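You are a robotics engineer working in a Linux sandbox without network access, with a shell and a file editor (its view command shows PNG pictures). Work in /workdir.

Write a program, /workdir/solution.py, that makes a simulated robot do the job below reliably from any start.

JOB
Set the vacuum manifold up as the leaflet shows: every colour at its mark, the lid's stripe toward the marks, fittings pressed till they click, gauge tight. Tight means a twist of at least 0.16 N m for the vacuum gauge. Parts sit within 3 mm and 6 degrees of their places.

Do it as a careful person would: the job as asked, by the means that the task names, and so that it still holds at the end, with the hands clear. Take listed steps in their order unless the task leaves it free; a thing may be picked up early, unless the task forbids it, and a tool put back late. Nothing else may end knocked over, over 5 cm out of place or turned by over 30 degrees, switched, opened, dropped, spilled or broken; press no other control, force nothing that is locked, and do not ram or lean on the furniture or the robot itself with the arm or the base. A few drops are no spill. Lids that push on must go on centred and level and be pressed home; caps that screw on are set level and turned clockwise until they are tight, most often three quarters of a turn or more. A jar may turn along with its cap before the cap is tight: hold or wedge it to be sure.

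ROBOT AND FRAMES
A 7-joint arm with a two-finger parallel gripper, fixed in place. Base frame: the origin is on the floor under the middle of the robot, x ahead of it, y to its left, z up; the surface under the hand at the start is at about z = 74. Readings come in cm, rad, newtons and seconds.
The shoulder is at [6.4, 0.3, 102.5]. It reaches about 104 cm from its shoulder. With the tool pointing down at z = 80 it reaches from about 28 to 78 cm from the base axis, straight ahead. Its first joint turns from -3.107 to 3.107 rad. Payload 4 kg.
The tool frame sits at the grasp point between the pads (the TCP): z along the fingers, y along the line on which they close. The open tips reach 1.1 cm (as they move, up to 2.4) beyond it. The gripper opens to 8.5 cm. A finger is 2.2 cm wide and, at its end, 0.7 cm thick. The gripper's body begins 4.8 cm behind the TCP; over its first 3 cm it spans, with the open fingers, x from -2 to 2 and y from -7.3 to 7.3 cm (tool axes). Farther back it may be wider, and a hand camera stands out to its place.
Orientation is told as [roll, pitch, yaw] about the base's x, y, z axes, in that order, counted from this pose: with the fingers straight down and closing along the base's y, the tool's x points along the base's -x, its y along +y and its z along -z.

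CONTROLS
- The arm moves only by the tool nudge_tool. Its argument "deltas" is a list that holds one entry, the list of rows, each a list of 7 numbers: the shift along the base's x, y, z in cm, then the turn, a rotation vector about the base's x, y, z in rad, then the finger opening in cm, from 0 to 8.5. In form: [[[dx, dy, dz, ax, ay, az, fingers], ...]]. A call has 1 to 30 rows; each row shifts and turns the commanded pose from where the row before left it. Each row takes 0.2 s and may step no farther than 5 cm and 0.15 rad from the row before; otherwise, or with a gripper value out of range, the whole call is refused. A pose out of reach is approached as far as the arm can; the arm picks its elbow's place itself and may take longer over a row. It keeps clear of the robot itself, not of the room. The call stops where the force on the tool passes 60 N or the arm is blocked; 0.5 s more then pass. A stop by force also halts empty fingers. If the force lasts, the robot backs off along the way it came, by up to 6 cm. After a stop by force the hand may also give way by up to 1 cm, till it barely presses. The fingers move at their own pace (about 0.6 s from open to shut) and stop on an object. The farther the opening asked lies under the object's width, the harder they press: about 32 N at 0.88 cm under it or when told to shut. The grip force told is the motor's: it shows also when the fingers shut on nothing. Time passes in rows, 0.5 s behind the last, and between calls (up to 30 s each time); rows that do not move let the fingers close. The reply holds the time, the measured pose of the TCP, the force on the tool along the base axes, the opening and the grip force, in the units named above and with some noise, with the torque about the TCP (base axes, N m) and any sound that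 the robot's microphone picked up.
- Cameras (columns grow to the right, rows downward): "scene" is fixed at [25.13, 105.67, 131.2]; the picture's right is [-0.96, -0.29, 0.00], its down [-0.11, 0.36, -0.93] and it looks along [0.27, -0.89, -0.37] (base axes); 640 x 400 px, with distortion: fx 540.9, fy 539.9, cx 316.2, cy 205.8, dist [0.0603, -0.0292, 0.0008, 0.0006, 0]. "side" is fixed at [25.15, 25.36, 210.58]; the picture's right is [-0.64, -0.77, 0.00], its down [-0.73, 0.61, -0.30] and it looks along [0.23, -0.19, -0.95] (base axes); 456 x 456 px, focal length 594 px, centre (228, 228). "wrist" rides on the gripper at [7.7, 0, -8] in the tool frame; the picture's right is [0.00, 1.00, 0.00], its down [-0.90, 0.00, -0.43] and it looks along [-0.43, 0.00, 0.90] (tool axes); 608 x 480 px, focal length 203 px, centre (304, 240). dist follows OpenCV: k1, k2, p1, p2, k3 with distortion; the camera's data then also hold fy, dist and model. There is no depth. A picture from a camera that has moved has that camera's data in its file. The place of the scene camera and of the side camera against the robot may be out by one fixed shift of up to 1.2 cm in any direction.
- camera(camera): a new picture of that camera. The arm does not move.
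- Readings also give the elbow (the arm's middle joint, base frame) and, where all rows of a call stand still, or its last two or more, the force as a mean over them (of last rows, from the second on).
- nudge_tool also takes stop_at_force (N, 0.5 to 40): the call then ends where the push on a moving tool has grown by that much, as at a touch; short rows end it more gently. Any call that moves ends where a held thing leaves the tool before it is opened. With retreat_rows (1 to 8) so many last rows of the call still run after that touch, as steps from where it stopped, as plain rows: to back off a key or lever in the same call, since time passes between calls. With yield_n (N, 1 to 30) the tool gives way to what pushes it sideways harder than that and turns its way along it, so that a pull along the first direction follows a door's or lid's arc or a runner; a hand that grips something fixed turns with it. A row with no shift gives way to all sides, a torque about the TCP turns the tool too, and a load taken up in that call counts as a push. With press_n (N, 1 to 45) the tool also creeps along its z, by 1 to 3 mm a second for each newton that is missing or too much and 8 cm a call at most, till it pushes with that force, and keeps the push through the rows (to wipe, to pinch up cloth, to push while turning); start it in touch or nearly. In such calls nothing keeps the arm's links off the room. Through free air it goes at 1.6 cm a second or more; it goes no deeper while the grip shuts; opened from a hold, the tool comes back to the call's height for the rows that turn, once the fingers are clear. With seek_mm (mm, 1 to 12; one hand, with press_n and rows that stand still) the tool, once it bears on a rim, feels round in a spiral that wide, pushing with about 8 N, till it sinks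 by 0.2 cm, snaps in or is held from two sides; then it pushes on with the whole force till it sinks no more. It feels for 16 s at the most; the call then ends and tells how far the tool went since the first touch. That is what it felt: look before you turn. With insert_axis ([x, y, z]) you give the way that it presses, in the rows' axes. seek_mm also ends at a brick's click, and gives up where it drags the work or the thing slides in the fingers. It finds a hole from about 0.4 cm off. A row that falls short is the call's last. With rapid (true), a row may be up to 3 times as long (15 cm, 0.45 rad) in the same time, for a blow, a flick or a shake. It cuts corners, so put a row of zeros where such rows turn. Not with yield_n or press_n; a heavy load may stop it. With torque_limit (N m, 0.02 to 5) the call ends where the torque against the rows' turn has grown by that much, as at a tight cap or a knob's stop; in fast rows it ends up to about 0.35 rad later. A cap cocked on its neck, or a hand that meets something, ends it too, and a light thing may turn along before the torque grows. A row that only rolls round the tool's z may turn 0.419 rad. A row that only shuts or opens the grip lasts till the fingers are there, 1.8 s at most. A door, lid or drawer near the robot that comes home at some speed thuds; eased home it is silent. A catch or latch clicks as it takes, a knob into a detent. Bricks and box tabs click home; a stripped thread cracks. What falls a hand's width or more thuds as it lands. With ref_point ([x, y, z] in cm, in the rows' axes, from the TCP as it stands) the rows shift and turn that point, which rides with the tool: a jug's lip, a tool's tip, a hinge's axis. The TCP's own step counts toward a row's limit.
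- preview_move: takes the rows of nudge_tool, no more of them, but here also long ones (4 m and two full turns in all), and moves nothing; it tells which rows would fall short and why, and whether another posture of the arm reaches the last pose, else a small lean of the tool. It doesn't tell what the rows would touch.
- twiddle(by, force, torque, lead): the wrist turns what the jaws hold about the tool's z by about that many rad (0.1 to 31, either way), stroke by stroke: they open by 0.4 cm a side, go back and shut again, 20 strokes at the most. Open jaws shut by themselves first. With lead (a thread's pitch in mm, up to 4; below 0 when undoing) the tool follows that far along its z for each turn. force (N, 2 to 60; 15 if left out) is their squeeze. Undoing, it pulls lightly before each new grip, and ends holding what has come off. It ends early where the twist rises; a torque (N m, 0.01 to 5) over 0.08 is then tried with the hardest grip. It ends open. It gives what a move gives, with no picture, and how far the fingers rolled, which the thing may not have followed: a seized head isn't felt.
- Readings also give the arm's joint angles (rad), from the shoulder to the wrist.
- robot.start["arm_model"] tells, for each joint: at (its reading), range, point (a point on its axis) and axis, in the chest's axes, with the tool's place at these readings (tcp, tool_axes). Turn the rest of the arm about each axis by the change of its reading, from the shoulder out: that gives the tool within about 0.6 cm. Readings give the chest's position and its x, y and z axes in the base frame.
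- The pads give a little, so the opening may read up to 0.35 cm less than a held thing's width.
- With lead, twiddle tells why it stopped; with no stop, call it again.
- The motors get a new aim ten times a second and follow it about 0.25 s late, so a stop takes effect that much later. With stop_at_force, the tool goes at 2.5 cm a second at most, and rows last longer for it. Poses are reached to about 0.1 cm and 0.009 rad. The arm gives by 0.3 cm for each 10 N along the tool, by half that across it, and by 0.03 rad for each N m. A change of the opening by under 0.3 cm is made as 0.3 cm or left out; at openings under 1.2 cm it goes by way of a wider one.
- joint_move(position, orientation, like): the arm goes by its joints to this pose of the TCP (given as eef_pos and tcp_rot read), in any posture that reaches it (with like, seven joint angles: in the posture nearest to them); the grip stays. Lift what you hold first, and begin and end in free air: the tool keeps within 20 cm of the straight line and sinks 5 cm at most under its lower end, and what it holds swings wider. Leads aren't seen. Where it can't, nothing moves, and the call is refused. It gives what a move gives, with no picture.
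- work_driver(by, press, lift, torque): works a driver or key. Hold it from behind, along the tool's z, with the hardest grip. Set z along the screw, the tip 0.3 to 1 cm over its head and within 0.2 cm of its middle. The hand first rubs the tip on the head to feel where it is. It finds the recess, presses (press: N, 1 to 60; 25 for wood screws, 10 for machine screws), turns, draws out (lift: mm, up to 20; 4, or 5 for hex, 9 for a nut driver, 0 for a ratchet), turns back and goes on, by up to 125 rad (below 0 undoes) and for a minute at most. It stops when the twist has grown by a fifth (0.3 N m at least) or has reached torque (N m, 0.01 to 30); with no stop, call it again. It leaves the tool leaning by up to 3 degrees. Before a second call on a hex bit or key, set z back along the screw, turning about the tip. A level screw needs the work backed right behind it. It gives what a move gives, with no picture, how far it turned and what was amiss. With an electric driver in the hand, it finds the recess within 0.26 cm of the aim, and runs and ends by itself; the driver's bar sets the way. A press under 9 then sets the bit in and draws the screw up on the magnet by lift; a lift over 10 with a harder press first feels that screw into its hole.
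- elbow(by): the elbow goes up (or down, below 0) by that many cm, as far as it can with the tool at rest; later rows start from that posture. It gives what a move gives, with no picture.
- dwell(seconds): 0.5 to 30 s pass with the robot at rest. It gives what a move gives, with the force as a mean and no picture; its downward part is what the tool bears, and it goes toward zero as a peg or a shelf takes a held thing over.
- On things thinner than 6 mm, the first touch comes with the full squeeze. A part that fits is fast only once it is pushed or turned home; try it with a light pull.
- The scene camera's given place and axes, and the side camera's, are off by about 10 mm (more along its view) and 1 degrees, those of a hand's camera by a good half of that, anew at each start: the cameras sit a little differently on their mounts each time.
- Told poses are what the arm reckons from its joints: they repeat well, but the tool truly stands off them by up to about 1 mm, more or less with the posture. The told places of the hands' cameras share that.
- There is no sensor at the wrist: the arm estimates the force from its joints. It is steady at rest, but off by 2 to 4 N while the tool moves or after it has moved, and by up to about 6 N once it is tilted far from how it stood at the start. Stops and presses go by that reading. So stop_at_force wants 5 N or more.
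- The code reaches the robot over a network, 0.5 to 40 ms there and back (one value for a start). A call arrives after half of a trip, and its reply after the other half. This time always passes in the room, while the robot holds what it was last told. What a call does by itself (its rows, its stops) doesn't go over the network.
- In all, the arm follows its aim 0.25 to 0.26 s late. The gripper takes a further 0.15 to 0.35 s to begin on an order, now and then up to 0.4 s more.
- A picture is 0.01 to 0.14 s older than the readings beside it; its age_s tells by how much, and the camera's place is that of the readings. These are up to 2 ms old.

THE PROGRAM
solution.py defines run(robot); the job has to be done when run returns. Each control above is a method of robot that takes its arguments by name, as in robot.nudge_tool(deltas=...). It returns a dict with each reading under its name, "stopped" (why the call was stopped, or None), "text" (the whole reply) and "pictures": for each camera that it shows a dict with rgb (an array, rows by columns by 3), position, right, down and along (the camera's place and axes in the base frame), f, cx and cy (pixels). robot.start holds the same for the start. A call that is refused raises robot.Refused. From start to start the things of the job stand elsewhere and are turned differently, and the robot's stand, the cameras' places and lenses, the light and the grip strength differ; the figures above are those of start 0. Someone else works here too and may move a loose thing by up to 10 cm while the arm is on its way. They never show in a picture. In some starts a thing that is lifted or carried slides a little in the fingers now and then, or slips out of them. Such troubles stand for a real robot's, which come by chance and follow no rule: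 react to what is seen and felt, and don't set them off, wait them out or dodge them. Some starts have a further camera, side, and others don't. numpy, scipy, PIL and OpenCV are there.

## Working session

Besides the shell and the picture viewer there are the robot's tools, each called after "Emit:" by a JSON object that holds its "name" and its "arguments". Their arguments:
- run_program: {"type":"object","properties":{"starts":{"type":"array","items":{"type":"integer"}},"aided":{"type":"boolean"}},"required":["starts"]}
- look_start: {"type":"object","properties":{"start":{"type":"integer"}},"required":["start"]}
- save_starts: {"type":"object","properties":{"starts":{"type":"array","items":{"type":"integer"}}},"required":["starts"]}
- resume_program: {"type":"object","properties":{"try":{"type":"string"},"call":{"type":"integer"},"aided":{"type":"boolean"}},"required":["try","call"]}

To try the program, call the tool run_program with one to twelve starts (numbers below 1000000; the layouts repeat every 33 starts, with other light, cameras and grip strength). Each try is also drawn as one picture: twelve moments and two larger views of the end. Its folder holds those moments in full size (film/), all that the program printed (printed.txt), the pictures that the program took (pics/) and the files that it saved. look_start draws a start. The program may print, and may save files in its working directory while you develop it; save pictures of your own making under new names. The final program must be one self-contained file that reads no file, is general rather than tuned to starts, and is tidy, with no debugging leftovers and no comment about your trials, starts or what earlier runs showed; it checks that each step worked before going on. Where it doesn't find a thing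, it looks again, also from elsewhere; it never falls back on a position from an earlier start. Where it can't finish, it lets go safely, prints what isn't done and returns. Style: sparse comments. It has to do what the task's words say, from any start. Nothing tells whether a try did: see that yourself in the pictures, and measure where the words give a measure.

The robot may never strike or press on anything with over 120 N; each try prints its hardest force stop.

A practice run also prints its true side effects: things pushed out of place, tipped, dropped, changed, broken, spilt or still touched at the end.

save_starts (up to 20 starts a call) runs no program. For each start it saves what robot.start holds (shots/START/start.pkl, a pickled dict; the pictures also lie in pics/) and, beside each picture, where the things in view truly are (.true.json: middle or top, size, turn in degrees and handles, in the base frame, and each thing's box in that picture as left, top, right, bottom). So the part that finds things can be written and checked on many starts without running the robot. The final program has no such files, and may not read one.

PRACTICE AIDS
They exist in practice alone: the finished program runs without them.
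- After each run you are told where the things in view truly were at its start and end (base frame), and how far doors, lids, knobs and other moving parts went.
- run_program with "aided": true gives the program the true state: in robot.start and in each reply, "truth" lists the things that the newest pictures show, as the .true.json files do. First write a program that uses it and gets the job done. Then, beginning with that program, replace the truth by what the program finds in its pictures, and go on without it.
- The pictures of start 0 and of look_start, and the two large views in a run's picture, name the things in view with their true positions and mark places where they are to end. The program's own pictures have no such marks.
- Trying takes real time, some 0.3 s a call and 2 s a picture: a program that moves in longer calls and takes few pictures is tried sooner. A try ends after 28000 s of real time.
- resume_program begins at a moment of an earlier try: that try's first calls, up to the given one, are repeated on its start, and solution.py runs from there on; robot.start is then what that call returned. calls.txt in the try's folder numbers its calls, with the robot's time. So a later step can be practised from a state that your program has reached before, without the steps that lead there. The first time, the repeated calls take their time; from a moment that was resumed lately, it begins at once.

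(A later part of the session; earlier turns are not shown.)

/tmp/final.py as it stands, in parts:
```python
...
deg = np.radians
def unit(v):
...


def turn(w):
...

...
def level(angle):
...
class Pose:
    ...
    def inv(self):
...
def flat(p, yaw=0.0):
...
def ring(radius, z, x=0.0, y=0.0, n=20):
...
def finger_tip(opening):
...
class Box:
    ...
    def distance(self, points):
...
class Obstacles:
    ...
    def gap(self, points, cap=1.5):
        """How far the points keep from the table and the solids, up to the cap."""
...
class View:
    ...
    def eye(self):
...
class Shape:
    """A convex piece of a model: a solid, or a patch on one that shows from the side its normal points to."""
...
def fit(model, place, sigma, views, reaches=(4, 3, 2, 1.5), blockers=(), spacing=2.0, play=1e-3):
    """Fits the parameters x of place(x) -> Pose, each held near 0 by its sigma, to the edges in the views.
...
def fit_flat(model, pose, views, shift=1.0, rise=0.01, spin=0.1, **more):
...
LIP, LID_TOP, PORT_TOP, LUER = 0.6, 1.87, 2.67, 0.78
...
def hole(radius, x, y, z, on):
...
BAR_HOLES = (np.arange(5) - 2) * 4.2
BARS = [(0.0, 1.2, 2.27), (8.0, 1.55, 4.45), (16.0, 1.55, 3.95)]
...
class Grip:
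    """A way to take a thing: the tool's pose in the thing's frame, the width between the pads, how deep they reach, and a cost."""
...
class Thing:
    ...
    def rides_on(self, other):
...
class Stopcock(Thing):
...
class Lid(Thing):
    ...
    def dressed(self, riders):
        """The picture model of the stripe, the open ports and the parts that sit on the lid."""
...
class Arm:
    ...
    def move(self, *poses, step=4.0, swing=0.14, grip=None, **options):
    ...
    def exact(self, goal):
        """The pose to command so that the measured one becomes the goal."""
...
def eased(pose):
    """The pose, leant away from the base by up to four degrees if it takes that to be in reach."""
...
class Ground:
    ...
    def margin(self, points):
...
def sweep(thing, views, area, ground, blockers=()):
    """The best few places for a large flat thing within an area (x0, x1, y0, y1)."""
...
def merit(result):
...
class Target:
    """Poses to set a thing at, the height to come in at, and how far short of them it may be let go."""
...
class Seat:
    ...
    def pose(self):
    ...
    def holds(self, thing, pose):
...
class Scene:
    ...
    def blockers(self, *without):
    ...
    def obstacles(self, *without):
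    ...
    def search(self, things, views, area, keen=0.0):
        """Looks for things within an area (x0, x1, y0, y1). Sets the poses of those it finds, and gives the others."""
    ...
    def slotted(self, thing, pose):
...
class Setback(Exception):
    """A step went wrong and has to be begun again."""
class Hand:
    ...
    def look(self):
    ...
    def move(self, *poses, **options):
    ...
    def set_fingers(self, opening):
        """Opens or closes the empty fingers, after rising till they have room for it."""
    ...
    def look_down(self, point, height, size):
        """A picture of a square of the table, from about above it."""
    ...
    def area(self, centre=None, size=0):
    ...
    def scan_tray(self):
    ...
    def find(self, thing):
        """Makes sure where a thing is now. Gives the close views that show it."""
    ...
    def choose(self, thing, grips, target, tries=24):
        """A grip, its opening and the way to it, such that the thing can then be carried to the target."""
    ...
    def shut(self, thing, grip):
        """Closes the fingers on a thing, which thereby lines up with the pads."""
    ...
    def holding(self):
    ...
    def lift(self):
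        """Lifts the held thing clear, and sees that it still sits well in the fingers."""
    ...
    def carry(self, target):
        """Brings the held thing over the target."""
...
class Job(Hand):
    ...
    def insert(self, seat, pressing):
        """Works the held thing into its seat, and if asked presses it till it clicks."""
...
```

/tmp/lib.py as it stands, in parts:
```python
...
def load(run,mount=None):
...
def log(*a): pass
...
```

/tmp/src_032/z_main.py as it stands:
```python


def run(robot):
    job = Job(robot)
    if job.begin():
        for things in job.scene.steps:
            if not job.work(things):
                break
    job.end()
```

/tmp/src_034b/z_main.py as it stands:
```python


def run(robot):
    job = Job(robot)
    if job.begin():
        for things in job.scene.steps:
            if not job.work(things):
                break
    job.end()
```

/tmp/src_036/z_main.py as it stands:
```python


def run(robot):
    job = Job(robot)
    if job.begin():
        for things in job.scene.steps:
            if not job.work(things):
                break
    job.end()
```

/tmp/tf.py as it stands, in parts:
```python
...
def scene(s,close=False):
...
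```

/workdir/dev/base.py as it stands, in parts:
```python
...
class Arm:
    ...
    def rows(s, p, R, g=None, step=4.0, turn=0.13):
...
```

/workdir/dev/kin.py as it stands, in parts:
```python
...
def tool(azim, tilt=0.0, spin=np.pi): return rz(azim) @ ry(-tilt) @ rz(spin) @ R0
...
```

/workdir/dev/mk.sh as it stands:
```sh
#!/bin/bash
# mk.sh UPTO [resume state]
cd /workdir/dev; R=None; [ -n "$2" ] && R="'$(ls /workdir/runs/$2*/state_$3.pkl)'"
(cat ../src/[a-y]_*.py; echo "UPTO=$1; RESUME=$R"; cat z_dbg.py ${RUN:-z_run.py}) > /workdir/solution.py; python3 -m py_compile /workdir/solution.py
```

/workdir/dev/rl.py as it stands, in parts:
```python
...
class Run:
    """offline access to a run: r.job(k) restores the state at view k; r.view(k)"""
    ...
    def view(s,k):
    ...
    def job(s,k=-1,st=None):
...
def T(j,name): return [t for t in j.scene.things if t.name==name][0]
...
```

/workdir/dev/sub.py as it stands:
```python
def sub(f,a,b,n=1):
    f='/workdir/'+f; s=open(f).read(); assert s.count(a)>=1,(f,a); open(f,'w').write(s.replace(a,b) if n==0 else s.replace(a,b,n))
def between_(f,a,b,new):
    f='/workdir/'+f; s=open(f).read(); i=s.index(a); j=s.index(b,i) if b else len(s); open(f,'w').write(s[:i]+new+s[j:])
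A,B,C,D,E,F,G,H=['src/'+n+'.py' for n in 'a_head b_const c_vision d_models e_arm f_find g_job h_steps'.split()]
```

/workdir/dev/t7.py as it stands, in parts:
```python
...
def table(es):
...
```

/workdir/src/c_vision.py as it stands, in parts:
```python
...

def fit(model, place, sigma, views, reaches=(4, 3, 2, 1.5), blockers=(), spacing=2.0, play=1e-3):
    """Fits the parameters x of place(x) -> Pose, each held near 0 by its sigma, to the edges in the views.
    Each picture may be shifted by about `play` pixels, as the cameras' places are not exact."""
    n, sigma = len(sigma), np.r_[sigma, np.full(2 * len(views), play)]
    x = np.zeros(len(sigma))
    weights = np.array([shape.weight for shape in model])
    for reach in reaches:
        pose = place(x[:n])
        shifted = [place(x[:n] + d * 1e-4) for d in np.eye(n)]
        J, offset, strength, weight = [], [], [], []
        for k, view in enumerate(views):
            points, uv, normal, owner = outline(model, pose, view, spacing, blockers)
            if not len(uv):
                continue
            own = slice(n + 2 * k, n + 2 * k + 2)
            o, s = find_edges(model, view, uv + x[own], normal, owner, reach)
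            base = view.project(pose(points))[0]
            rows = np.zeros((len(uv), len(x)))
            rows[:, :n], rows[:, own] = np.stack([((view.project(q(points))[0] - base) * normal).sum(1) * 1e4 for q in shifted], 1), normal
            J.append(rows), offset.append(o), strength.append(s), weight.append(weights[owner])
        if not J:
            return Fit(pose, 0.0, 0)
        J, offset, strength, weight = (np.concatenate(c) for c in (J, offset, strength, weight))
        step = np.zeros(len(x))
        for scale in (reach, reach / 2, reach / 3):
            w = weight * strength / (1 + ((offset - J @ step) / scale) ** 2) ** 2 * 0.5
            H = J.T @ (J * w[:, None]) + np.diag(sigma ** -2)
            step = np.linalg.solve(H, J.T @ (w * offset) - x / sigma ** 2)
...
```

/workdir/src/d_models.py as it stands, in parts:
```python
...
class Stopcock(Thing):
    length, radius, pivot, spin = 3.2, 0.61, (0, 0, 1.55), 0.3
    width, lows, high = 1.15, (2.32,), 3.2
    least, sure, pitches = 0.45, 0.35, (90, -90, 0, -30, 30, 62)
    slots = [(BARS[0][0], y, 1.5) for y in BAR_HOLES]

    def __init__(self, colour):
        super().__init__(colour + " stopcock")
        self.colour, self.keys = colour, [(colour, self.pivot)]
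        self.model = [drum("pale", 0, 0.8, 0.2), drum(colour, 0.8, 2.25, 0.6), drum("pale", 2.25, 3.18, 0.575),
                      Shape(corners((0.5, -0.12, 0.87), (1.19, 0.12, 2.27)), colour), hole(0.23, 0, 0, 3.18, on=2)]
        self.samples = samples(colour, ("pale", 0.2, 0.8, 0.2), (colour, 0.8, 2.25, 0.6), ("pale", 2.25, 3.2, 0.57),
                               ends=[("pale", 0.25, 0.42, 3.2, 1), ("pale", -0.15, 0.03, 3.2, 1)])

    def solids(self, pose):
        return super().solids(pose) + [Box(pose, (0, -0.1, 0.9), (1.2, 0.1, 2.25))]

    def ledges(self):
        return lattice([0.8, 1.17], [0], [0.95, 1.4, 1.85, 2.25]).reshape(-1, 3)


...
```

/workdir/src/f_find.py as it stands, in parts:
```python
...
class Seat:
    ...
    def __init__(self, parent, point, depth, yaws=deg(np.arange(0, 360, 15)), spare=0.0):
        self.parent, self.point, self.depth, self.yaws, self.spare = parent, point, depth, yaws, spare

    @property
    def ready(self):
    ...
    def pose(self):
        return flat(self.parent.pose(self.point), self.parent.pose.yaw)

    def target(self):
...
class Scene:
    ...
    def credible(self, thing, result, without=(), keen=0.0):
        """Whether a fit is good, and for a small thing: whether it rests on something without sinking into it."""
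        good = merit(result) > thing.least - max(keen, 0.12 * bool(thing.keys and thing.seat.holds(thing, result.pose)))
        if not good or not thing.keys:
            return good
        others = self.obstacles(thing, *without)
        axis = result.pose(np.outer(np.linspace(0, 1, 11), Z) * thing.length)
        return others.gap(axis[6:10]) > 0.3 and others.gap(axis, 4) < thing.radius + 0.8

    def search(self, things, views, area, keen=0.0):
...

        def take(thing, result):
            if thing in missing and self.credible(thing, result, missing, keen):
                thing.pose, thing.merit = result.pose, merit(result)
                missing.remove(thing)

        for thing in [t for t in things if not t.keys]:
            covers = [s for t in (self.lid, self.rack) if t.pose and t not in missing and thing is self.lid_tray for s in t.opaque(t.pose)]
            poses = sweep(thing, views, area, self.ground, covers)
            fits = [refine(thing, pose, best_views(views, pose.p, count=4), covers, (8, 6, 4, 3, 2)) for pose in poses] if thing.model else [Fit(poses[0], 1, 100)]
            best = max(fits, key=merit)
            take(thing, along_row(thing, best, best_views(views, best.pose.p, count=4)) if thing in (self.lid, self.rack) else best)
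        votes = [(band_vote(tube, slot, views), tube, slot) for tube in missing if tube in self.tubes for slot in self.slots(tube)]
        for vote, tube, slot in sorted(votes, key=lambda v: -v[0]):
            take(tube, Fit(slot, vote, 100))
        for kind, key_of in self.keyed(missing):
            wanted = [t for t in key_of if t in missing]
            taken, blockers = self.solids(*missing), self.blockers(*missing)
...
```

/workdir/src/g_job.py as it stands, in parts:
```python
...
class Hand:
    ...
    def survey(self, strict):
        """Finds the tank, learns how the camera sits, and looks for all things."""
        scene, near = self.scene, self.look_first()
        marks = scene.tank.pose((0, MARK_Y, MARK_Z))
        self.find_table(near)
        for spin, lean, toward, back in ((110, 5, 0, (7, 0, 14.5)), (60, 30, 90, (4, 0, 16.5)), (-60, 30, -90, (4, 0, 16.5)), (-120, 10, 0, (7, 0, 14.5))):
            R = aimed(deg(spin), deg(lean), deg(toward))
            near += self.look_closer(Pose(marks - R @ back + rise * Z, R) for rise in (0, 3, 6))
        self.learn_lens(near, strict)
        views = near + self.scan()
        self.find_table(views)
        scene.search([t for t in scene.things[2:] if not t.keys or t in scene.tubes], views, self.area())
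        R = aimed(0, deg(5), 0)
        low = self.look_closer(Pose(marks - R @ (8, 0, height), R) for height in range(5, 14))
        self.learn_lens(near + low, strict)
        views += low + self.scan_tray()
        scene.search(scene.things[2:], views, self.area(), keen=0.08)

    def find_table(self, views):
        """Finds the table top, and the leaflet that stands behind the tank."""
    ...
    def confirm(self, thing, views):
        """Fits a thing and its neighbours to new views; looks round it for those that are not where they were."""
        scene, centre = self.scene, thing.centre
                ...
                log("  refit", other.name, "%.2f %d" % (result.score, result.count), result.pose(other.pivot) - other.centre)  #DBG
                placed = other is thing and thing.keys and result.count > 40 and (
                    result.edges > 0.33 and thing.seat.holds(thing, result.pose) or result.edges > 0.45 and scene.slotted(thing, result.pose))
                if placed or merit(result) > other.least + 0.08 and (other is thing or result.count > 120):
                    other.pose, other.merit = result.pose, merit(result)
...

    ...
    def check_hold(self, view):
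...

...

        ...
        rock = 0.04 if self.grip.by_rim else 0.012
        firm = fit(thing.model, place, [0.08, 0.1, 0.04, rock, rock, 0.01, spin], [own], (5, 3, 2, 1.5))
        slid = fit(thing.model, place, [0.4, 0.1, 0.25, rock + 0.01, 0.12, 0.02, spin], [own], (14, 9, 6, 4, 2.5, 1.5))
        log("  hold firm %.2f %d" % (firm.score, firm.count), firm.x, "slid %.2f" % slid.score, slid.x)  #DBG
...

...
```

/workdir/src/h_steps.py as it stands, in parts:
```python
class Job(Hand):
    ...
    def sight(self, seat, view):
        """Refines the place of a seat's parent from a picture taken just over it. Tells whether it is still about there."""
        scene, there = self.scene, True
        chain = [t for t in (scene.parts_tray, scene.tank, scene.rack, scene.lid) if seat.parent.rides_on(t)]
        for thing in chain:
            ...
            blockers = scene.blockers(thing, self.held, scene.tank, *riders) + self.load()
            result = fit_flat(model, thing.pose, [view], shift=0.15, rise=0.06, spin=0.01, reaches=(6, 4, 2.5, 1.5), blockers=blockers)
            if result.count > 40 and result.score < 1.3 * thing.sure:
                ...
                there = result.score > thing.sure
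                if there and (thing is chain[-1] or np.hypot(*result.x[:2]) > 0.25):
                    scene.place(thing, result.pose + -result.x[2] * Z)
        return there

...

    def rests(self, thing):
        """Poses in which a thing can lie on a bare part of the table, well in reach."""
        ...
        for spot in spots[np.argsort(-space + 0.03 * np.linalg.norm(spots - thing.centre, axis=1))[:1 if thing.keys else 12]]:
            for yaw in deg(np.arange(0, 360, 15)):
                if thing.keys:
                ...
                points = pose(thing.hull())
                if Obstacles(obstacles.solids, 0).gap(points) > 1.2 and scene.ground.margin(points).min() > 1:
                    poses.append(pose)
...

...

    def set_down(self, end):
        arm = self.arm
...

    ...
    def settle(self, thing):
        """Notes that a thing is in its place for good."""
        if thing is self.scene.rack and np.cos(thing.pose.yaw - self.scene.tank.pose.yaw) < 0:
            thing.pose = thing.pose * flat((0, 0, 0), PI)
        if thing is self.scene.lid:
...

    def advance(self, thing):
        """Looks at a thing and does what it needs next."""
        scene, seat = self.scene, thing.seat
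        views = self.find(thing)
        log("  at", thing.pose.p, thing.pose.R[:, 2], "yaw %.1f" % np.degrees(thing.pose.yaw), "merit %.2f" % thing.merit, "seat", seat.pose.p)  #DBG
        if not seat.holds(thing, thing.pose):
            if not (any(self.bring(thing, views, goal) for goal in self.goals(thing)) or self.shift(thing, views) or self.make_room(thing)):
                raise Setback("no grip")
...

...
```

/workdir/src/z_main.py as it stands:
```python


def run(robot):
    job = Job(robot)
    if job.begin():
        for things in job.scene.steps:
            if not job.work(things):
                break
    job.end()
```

```bash
cd /workdir/dev; python3 - <<'E'
from sub import *
sub(C,'''spacing=2.0, play=1e-3):
    """Fits the parameters x of place(x) -> Pose, each held near 0 by its sigma, to the edges in the views.
    Each picture may be shifted by about `play` pixels, as the cameras' places are not exact."""
    n, sigma = len(sigma), np.r_[sigma, np.full(2 * len(views), play)]
''','''spacing=2.0, play=1e-3, swell=1e-3):
    """Fits the parameters x of place(x) -> Pose, each held near 0 by its sigma, to the edges in the views.
    Each picture may be shifted by about `play` pixels, as the cameras' places are not exact, and blur may widen outlines by about `swell`."""
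    n, sigma = len(sigma), np.r_[sigma, np.full(2 * len(views), play), swell]
''')
sub(C,'''uv + x[own], normal, owner, reach)''','''uv + x[own] + x[-1] * normal, normal, owner, reach)''')
sub(C,'''            rows = np.zeros((len(uv), len(x)))
''','''            rows = np.zeros((len(uv), len(x)))
            rows[:, -1] = 1
''')
E
cat > taps2.py <<'E'
from rl import *
import lib, copy as cp
lib.log=lambda *a:None
cases=[]
for run in sorted(os.listdir('../runs')):
    if not any(run.startswith(a) for a in sys.argv[1:]): continue
    r=Run(run); ks=[]; taps=[]; name=None; done=False; last=None; lidk=None; lidm=None
    L=open(r.d+'/log.txt').readlines()
    def flush():
        if taps and taps[-1][2]<0.42 and len(taps)<22: cases.append((r,name,list(ks),taps[-1],len(taps),lidk,lidm,after))
    for i,l in enumerate(L):
        m=re.search(r'\d+ +\d+ (\w+ ?\w*) trouble',l)
        if m or ' over ' in l: flush(); taps=[]
        if m: name=m.group(1); ks=[]
        if '  look' in l: last=int(l.split()[-1])
        if ' over ' in l: after=last+1
        if 'hold firm' in l: ks.append(last)
        if 'MARK lid True' in l: lidk=last+1
        if name=='lid' and '   at [' in l: lidm=np.array(re.search(r'\[(.*?)\]',l).group(1).split(),float)
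        if ' tap ' in l: taps.append(np.array(re.search(r'\[(.*?)\]',l).group(1).split(),float))
print(len(cases))
def hold_fit(j,view,hold,swell,sf,ss,by_rim):
    thing,own=j.held,copy(view); own.tool=Pose(); pinch=Z*(finger_tip(j.width)-0.7); sight=unit((pinch-j.lens.mount.p)*(1,0,1)); axes=np.c_[np.cross(Y,sight),Y,sight]
    def place(x): return Pose(pinch+axes@x[:3],turn(x[3:6]))*Pose(-pinch)*hold*flat((0,0,0),x[6])
    rock=0.04 if by_rim else 0.012
    firm=fit(thing.model,place,[0.08,0.1,sf,rock,rock,0.01,thing.spin],[own],(5,3,2,1.5),swell=swell)
    slid=fit(thing.model,place,[0.4,0.1,ss,rock+0.01,0.12,0.02,thing.spin],[own],(14,9,6,4,2.5,1.5),swell=swell)
    return (slid if slid.score>1.15*firm.score+0.03+0.2*abs(slid.x[2]) else firm).pose
out=[]
for r,name,ks,tap,n,lidk,lidm,after in cases:
    if after>=len(r.S): continue
    jl=r.job(ks[-1]); t=T(jl,name); V=[r.view(k) for k in ks]; tool=V[-1].tool
    # old estimates after the last hover view: redo them
    by_rim=t in jl.scene.columns
    oldhold=hold_fit(jl,V[-1],jl.hold,1e-3,0.04,0.25,by_rim); ja=r.job(after); oldseat=T(ja,name).seat.pose
    d=oldseat.p+LUER*Z-V[-1].eye.p; s=unit(d*(1,1,0)); e=np.degrees(np.arcsin(-unit(d)[2])); B=np.array([s,np.cross(Z,s)])
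    row=dict(run=r.d[-7:],name=name,e=e,n=n,p=B@(oldseat.R@(tap*(1,1,0))),hold={},seat={})
    j0=r.job(ks[0])
    for key in ((1e-3,0.04,0.25),(0.6,0.04,0.25),(0.6,0.04,0.12),(0.6,0.02,0.1),(1e-3,0.02,0.05)):
        h=j0.hold
        for v in V: h=hold_fit(jl,v,h,*key,by_rim)
        row['hold'][key]=B@(tool.R@(h.p-oldhold.p))
    nominal=Pose(*r.S[lidk]['things']['lid'][0]); lid=jl.scene.lid; local=ja.scene.lid.pose.inv()(oldseat.p)
    if not by_rim: local=np.array(t.seat.point)
    else: local=np.r_[t.seat.parent.seat.point[:2],local[2]]
    riders=[u for u in jl.scene.things if u.keys and u.rides_on(lid)]; model=lid.dressed(riders); jl.arm.pose=tool; blockers=jl.scene.blockers(lid,t,jl.scene.tank,*riders)+jl.load()
    for rn,ref in (('nom',nominal),('meas',flat(np.r_[lidm[:2],nominal.p[2]],nominal.yaw))):
        row['seat'][rn,0]=B@(ref(local)-oldseat.p)
        for sh,ri in ((0.15,0.06),(0.1,0.1),(0.15,0.15)):
            f=fit_flat(model,ref,[V[-1]],shift=sh,rise=ri,spin=0.01,reaches=(6,4,2.5,1.5),blockers=blockers)
            row['seat'][rn,sh,ri]=B@(f.pose(local)-oldseat.p)
    out.append(row)
pickle.dump(out,open('/tmp/taps2.pkl','wb'))
E
time python3 taps2.py 035 036; cat > taps3.py <<'E'
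import pickle,numpy as np
R=pickle.load(open('/tmp/taps2.pkl','rb'))
groups=[('col',[r for r in R if r['name'].endswith('column')]),('steep',[r for r in R if not r['name'].endswith('column') and r['e']>40]),('graz',[r for r in R if not r['name'].endswith('column') and r['e']<=40])]
def show(label,f):
    print('%-42s'%label,' | '.join('%s %5.2f %.3f  %5.2f %.3f'%(g,*[x for c in np.array([f(r) for r in G]).T for x in (c.mean(),np.sqrt((c**2).mean()))]) for g,G in groups))
show('old',lambda r:r['p'])
for h in R[0]['hold']: show(str(h),lambda r:r['p']+r['hold'][h])
for h in list(R[0]['hold'])[0::3]:
  for s in R[0]['seat']: show(str(h)+str(s),lambda r:r['p']+r['hold'][h]-r['seat'][s])
E
python3 taps3.py
```

```text
117
old                                        col  0.02 0.092   0.01 0.048 | steep  0.06 0.143  -0.01 0.087 | graz  0.08 0.139   0.01 0.049
(0.001, 0.04, 0.25)                        col  0.02 0.093   0.01 0.049 | steep  0.06 0.143  -0.01 0.087 | graz  0.08 0.140   0.01 0.049
(0.6, 0.04, 0.25)                          col  0.01 0.089   0.01 0.048 | steep  0.02 0.106  -0.01 0.082 | graz  0.09 0.155   0.00 0.055
(0.6, 0.04, 0.12)                          col  0.01 0.089   0.01 0.048 | steep  0.02 0.099  -0.01 0.082 | graz  0.09 0.147   0.01 0.055
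(0.6, 0.02, 0.1)                           col  0.01 0.087   0.01 0.051 | steep  0.02 0.097  -0.01 0.082 | graz  0.09 0.145   0.01 0.054
(0.001, 0.02, 0.05)                        col  0.02 0.092   0.01 0.048 | steep  0.05 0.140  -0.01 0.086 | graz  0.09 0.144   0.01 0.049
(0.001, 0.04, 0.25)('nom', 0)              col  0.06 0.177   0.01 0.120 | steep  0.01 0.127   0.03 0.099 | graz -0.03 0.109  -0.01 0.123
(0.001, 0.04, 0.25)('nom', 0.15, 0.06)     col  0.03 0.108   0.01 0.046 | steep  0.06 0.145  -0.01 0.076 | graz  0.06 0.118   0.00 0.055
(0.001, 0.04, 0.25)('nom', 0.1, 0.1)       col  0.04 0.118   0.01 0.046 | steep  0.06 0.141  -0.00 0.062 | graz  0.04 0.097  -0.00 0.060
(0.001, 0.04, 0.25)('nom', 0.15, 0.15)     col  0.04 0.109   0.01 0.046 | steep  0.06 0.148  -0.00 0.064 | graz  0.06 0.113   0.01 0.054
(0.001, 0.04, 0.25)('meas', 0)             col  0.05 0.155   0.01 0.104 | steep  0.06 0.142  -0.03 0.087 | graz  0.02 0.122  -0.02 0.098
(0.001, 0.04, 0.25)('meas', 0.15, 0.06)    col  0.03 0.106   0.01 0.047 | steep  0.06 0.152  -0.02 0.082 | graz  0.07 0.126   0.01 0.048
(0.001, 0.04, 0.25)('meas', 0.1, 0.1)      col  0.03 0.114   0.01 0.047 | steep  0.07 0.150  -0.02 0.077 | graz  0.06 0.117  -0.00 0.052
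(0.001, 0.04, 0.25)('meas', 0.15, 0.15)    col  0.03 0.107   0.01 0.047 | steep  0.07 0.156  -0.02 0.072 | graz  0.07 0.127   0.01 0.048
(0.6, 0.02, 0.1)('nom', 0)                 col  0.05 0.173   0.00 0.124 | steep -0.04 0.133   0.03 0.100 | graz -0.02 0.116  -0.01 0.126
(0.6, 0.02, 0.1)('nom', 0.15, 0.06)        col  0.02 0.101   0.01 0.046 | steep  0.02 0.095  -0.01 0.073 | graz  0.07 0.122  -0.00 0.059
(0.6, 0.02, 0.1)('nom', 0.1, 0.1)          col  0.03 0.111   0.00 0.046 | steep  0.01 0.095  -0.00 0.062 | graz  0.04 0.104  -0.01 0.065
(0.6, 0.02, 0.1)('nom', 0.15, 0.15)        col  0.03 0.103   0.00 0.047 | steep  0.02 0.098  -0.00 0.063 | graz  0.07 0.122  -0.00 0.057
(0.6, 0.02, 0.1)('meas', 0)                col  0.04 0.153   0.01 0.106 | steep  0.02 0.127  -0.03 0.089 | graz  0.03 0.131  -0.02 0.106
(0.6, 0.02, 0.1)('meas', 0.15, 0.06)       col  0.02 0.100   0.01 0.048 | steep  0.02 0.107  -0.02 0.077 | graz  0.07 0.132  -0.00 0.053
(0.6, 0.02, 0.1)('meas', 0.1, 0.1)         col  0.03 0.109   0.01 0.048 | steep  0.02 0.108  -0.02 0.074 | graz  0.07 0.127  -0.01 0.058
(0.6, 0.02, 0.1)('meas', 0.15, 0.15)       col  0.02 0.101   0.01 0.049 | steep  0.03 0.111  -0.02 0.067 | graz  0.08 0.138   0.00 0.052
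real	1m33.551s
user	1m29.193s
sys	0m1.342s
```

```bash
cd /workdir/dev; python3 - <<'E'
from sub import *
sub(G,"[0.08, 0.1, 0.04, rock, rock, 0.01, spin], [own], (5, 3, 2, 1.5))","[0.08, 0.1, 0.03, rock, rock, 0.01, spin], [own], (5, 3, 2, 1.5), swell=0.6)")
sub(G,"[0.4, 0.1, 0.25, rock + 0.01, 0.12, 0.02, spin], [own], (14, 9, 6, 4, 2.5, 1.5))","[0.4, 0.1, 0.12 if thing.keys else 0.25, rock + 0.01, 0.12, 0.02, spin], [own], (14, 9, 6, 4, 2.5, 1.5), swell=0.6)")
sub(F,'''        self.parent, self.point, self.depth, self.yaws, self.spare = parent, point, depth, yaws, spare
''','''        self.parent, self.point, self.depth, self.yaws, self.spare = parent, point, depth, yaws, spare
        self.seen = Pose()  # the parent as seen from just over the seat, in its own frame
''')
sub(F,'''        return flat(self.parent.pose(self.point), self.parent.pose.yaw)
''','''        parent = self.parent.pose * self.seen
        return flat(parent(self.point), parent.yaw)
''')
sub(H,'''        """Refines the place of a seat's parent from a picture taken just over it. Tells whether it is still about there."""
        scene, there = self.scene, True
''','''        """Refines the place of a seat from a picture taken just over it. Tells whether it is still about there."""
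        scene, there, seat.seen = self.scene, True, Pose()
''')
sub(H,"shift=0.15, rise=0.06, spin=0.01,","shift=0.12, rise=0.09, spin=0.01,")
sub(H,'''                if there and (thing is chain[-1] or np.hypot(*result.x[:2]) > 0.25):
                    scene.place(thing, result.pose + -result.x[2] * Z)
''','''                found = result.pose + -result.x[2] * Z
                if there and np.hypot(*result.x[:2]) > 0.3:
                    scene.place(thing, found)
                elif there and thing is chain[-1]:
                    seat.seen = seat.parent.pose.inv() * found * thing.pose.inv() * seat.parent.pose
''')
sub(H,'''        """Notes that a thing is in its place for good."""
''','''        """Notes that a thing is in its place for good."""
        thing.seat.seen = Pose()
''')
# lid at its seat
sub(G,'''                placed = other is thing and thing.keys and result.count > 40 and (
                    result.edges > 0.33 and thing.seat.holds(thing, result.pose) or result.edges > 0.45 and scene.slotted(thing, result.pose))
''','''                placed = other is thing and result.count > 40 and (
                    result.edges > 0.33 and thing.seat.holds(thing, result.pose) or thing.keys and result.edges > 0.45 and scene.slotted(thing, result.pose))
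''')
sub(F,'''0.12 * bool(thing.keys and thing.seat.holds(thing, result.pose)))''','''0.12 * bool((thing.keys or thing is self.lid) and thing.seat.holds(thing, result.pose)))''')
sub(F,'''            poses = sweep(thing, views, area, self.ground, covers)
''','''            poses = sweep(thing, views, area, self.ground, covers) + ([thing.seat.pose] if thing.seat else [])
''')
sub(G,'''        views += low + self.scan_tray()
''','''        views += low
        scene.search([t for t in scene.things[2:] if not t.keys and not t.pose], views, self.area(), keen=0.08)
        views += self.scan_tray()
''')
E
grep -n "sure" ../src/*.py | head; for k in 246 253 ; do :; done; sed -n 1,40p sv.py
```

```text
../src/d_models.py:131:    colour, spin, least, sure, pitches, facing = None, 1e-4, 0.33, 0.2, (90, 0, -20, 20), 180
../src/d_models.py:198:    least, sure, pitches = 0.45, 0.35, (90, -90, 0, -30, 30, 62)
../src/d_models.py:299:    pivot, spin, least, sure = (0, 0, LID_TOP), 0.1, 0.5, 0.33
../src/e_arm.py:79:    """The robot's moves. `pose` is the measured pose of the tool and `aim` the commanded one."""
../src/e_arm.py:118:        """The pose to command so that the measured one becomes the goal."""
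../src/g_job.py:236:        """Makes sure where a thing is now. Gives the close views that show it."""
../src/g_job.py:261:        """Looks at the marks, to be sure where the tank stands."""
../src/h_steps.py:15:            if result.count > 40 and result.score < 1.3 * thing.sure:
../src/h_steps.py:20:                there = result.score > thing.sure
from rl import *
from tf import report
import time,resource,lib
def survey(run,extra=()):
    r=Run(run); n=[k for k,d in enumerate(r.S) if d['calls']<=min(int(f.split('_')[-1][:-4]) for f in glob.glob(r.d+'/state_*.pkl'))]
    vs=[r.view(k) for k in n]; j=r.job(n[-1]); sc=j.scene
    for t in sc.things[2:]: t.pose=None
    t0=time.time(); sc.search(sc.things[2:],vs,j.area(),keen=0.08)
    print(run,'%.0fs'%(time.time()-t0),report(sc,int(run.split('start')[1])),resource.getrusage(0).ru_maxrss//1024,'MB')
    return r,j,vs
if __name__=='__main__':
    for a in sys.argv[1:]: survey(a)
```

```bash
cd /workdir/dev; python3 - <<'E'
from sub import *
between_(H,'    def rests(self, thing):','            for yaw in deg(np.arange(0, 360, 15)):','''    def bare_spots(self, thing):
        """Points of the table that are well in reach, those with most room for a thing first."""
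        scene = self.scene
        solids, size = scene.solids(thing), max(thing.length / 2, 2) if thing.keys else 10
        spots = scene.ground.bare[(scene.ground.bare[:, :2] % 2 == 0).all(1)]
        spots = spots[np.abs(np.linalg.norm(spots[:, :2], axis=1) - 52) < 16]
        space = np.min([solid.distance(spots + 0.5 * Z) for solid in solids] + [scene.ground.margin(spots) - 1], 0).clip(max=size + 5)
        return spots[np.argsort(-space + 0.03 * np.linalg.norm(spots - thing.centre, axis=1))]

    def rests(self, thing):
        """Poses in which a thing can lie on a bare part of the table."""
        others, poses = Obstacles(self.scene.solids(thing), 0), []
        for spot in self.bare_spots(thing)[:1 if thing.keys else 12]:
''')
sub(H,"if Obstacles(obstacles.solids, 0).gap(points) > 1.2 and scene.ground.margin(points).min() > 1:","if others.gap(points) > 1.2 and self.scene.ground.margin(points).min() > 1:")
sub(H,'''    def set_down(self, end):''','''    def fish(self, thing):
        """Looks for a stopcock that has sunk into a wide hole of the tray; pulls it out by the rim of its head and lets it go on the table."""
        arm, tray = self.arm, self.scene.parts_tray
        views = [self.look_down(tray.pose((x, y, 4)), 16, 8) for x, y in ((9, -4), (12, 4))]

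        def head(pose):
            return fit_flat(thing.head, pose, views, shift=0.2, rise=0.05, spin=1e-4, blockers=self.scene.blockers(tray, thing), play=0.3)

        best = max((head(tray.pose * Pose((x, y, 1.4))) for x, _, _ in BARS[1:] for y in BAR_HOLES), key=merit)
        log("  sunk %.2f" % merit(best), best.pose.p)  #DBG
        if merit(best) < 0.4:
            return
        try:
            thing.pose = best.pose
            target = Target([flat(self.bare_spots(thing)[0], yaw) for yaw in deg(np.arange(0, 360, 30))])
            grips = [Grip(3.35 * Z, -Z, level(a), thing.width, 0.2, 0, rough=True) for a in deg(np.arange(0, 360, 15))]
            for grip in grips:
                grip.pose = thing.pose.inv() * eased(thing.pose * grip.pose)
            grip, opening, way = self.choose(thing, grips, target) or (None, None, None)
            if not grip:
                raise Setback("no grip")
            self.set_fingers(opening)
            self.move(*way)
            views += [self.look()] * 2
            thing.pose = head(thing.pose).pose
            self.failed.append(thing.pose * grip.pose)
            self.move(arm.exact(thing.pose * grip.pose + 0.3 * Z), step=0.6)
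            arm.move(arm.exact(thing.pose * grip.pose + -1.1 * Z), step=0.1, stop_at_force=5)
            log("  on bar", arm.pose.p - (thing.pose * grip.pose).p, arm.force, arm.stopped)  #DBG
            self.shut(thing, grip)
            self.lift()
            self.set_down(self.carry(target))
        except Setback:
            thing.pose = thing.pose if self.holding() else None
            raise

    def set_down(self, end):''')
sub(H,'''        scene, seat = self.scene, thing.seat
        views = self.find(thing)
''','''        scene, seat = self.scene, thing.seat
        if thing in scene.stopcocks and not thing.pose and scene.parts_tray.pose:
            self.fish(thing)
        views = self.find(thing)
''')
sub(D,'''    slots = [(BARS[0][0], y, 1.5) for y in BAR_HOLES]
''','''    slots = [(BARS[0][0], y, 1.5) for y in BAR_HOLES]
    head = [Shape(ring(0.575, 3.18), "lighter", normal=Z), hole(0.23, 0, 0, 3.18, on=0)]
''')
E
grep -n "MARK" ../runs/036_start52/log.txt | sed -n 8,14p; ls ../runs/036_start52/state*; ./mk.sh 5 036_start52 582
cat > /tmp/d5.py <<'E'
import sys; sys.path.insert(0,'/workdir/dev')
from rl import *
for run,ks in (('036_start52',(14,15)),('036_start52',(12,13)),('036_start52',(267,268)),('036_start46',(14,15)),('036_start59',(14,15)),('036_start61',(13,14)),('036_start66',(15,16)),('036_start89',(14,15))):
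    r=Run(run); j=r.job(ks[1]+3); tray=j.scene.parts_tray; V=[r.view(k) for k in ks]
    print(run,np.array([merit(fit_flat(Stopcock.head,tray.pose*Pose((x,y,1.4)),V,shift=0.2,rise=0.05,spin=1e-4,blockers=j.scene.blockers(tray),play=0.3)) for x,_,_ in BARS[1:] for y in BAR_HOLES]))
E
python3 /tmp/d5.py
```

```text
254: 281   561 MARK purple tube True real 651
287: 314   608 MARK lid True real 687
336: 370   680 MARK red stopcock True real 759
387: 429   755 MARK blue stopcock True real 857
431: 492   841 MARK plug True real 951
490: 567   951 MARK yellow stopcock True real 1088
623: 770  1312 MARK green stopcock True real 1510
../runs/036_start52/state_1043.pkl
../runs/036_start52/state_1163.pkl
../runs/036_start52/state_117.pkl
../runs/036_start52/state_1248.pkl
../runs/036_start52/state_1313.pkl
../runs/036_start52/state_1317.pkl
../runs/036_start52/state_150.pkl
../runs/036_start52/state_183.pkl
../runs/036_start52/state_215.pkl
../runs/036_start52/state_247.pkl
../runs/036_start52/state_281.pkl
../runs/036_start52/state_314.pkl
../runs/036_start52/state_35.pkl
../runs/036_start52/state_370.pkl
../runs/036_start52/state_429.pkl
../runs/036_start52/state_492.pkl
../runs/036_start52/state_567.pkl
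../runs/036_start52/state_770.pkl
../runs/036_start52/state_82.pkl
../runs/036_start52/state_985.pkl
036_start52 [0.04 0.04 0.8  0.04 0.04 0.   0.   0.   0.   0.  ]
036_start52 [0.04 0.05 0.77 0.05 0.07 0.   0.   0.   0.   0.  ]
036_start52 [0.   0.03 0.83 0.06 0.08 0.   0.   0.06 0.07 0.08]
036_start46 [0.   0.03 0.01 0.04 0.03 0.   0.   0.   0.   0.  ]
036_start59 [0.03 0.03 0.01 0.04 0.03 0.   0.   0.   0.   0.  ]
036_start61 [0.04 0.03 0.03 0.08 0.07 0.   0.   0.   0.   0.  ]
036_start66 [0.04 0.03 0.03 0.06 0.04 0.   0.   0.   0.   0.  ]
036_start89 [0.05 0.   0.01 0.03 0.03 0.   0.   0.   0.   0.  ]ls: cannot access '/workdir/runs/036_start52*/state_582.pkl': No such file or directory
```

```bash
cd /workdir; ls; ls dev dev/src; wc -l dev/src/*; cat dev/mk.sh dev/final.sh
```

```text
__pycache__
dev
lg.sh
mont.py
pics
pr.sh
runs
shots
sm.sh
solution.py
src
start0
tr.py
v
vp.py
dev:
base.py
cal.py
cal0.py
cal1.py
cl.py
ex1.py
ex2.py
ex3.py
far.py
final.sh
g1.py
g2.py
g3.py
kin.py
lib.py
mk.sh
mon.sh
mount1.pkl
pl.py
r_probe.py
r_rim.py
r_wing.py
reg.sh
rl.py
sub.py
sv.py
t.py
t1.py
t2.py
t3.py
t4.py
t5.py
t6.py
t7.py
t8.py
t9.py
taps.py
taps2.py
taps3.py
tf.py
w1.py
w2.py
why.py
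x1.py
x2.py
x3.py
x4.py
xb.py
z_dbg.py
z_run.py
#!/bin/bash
# mk.sh UPTO [resume state]
cd /workdir/dev; R=None; [ -n "$2" ] && R="'$(ls /workdir/runs/$2*/state_$3.pkl)'"
(cat ../src/[a-y]_*.py; echo "UPTO=$1; RESUME=$R"; cat z_dbg.py ${RUN:-z_run.py}) > /workdir/solution.py; python3 -m py_compile /workdir/solution.py
#!/bin/bash
cd /workdir; cat src/[a-y]_*.py src/z_main.py | grep -v '#DBG' | python3 -c "
import sys,re
s=sys.stdin.read()
s=re.sub(r'\n\n+(\n    def )',r'\n\1',s); s=re.sub(r'\n{4,}','\n\n\n',s)
open('${1:-solution.py}','w').write(s.rstrip('\n')+'\n')"
python3 -m py_compile ${1:-solution.py}; wc ${1:-solution.py}ls: cannot access 'dev/src': No such file or directory
wc: 'dev/src/*': No such file or directory
```

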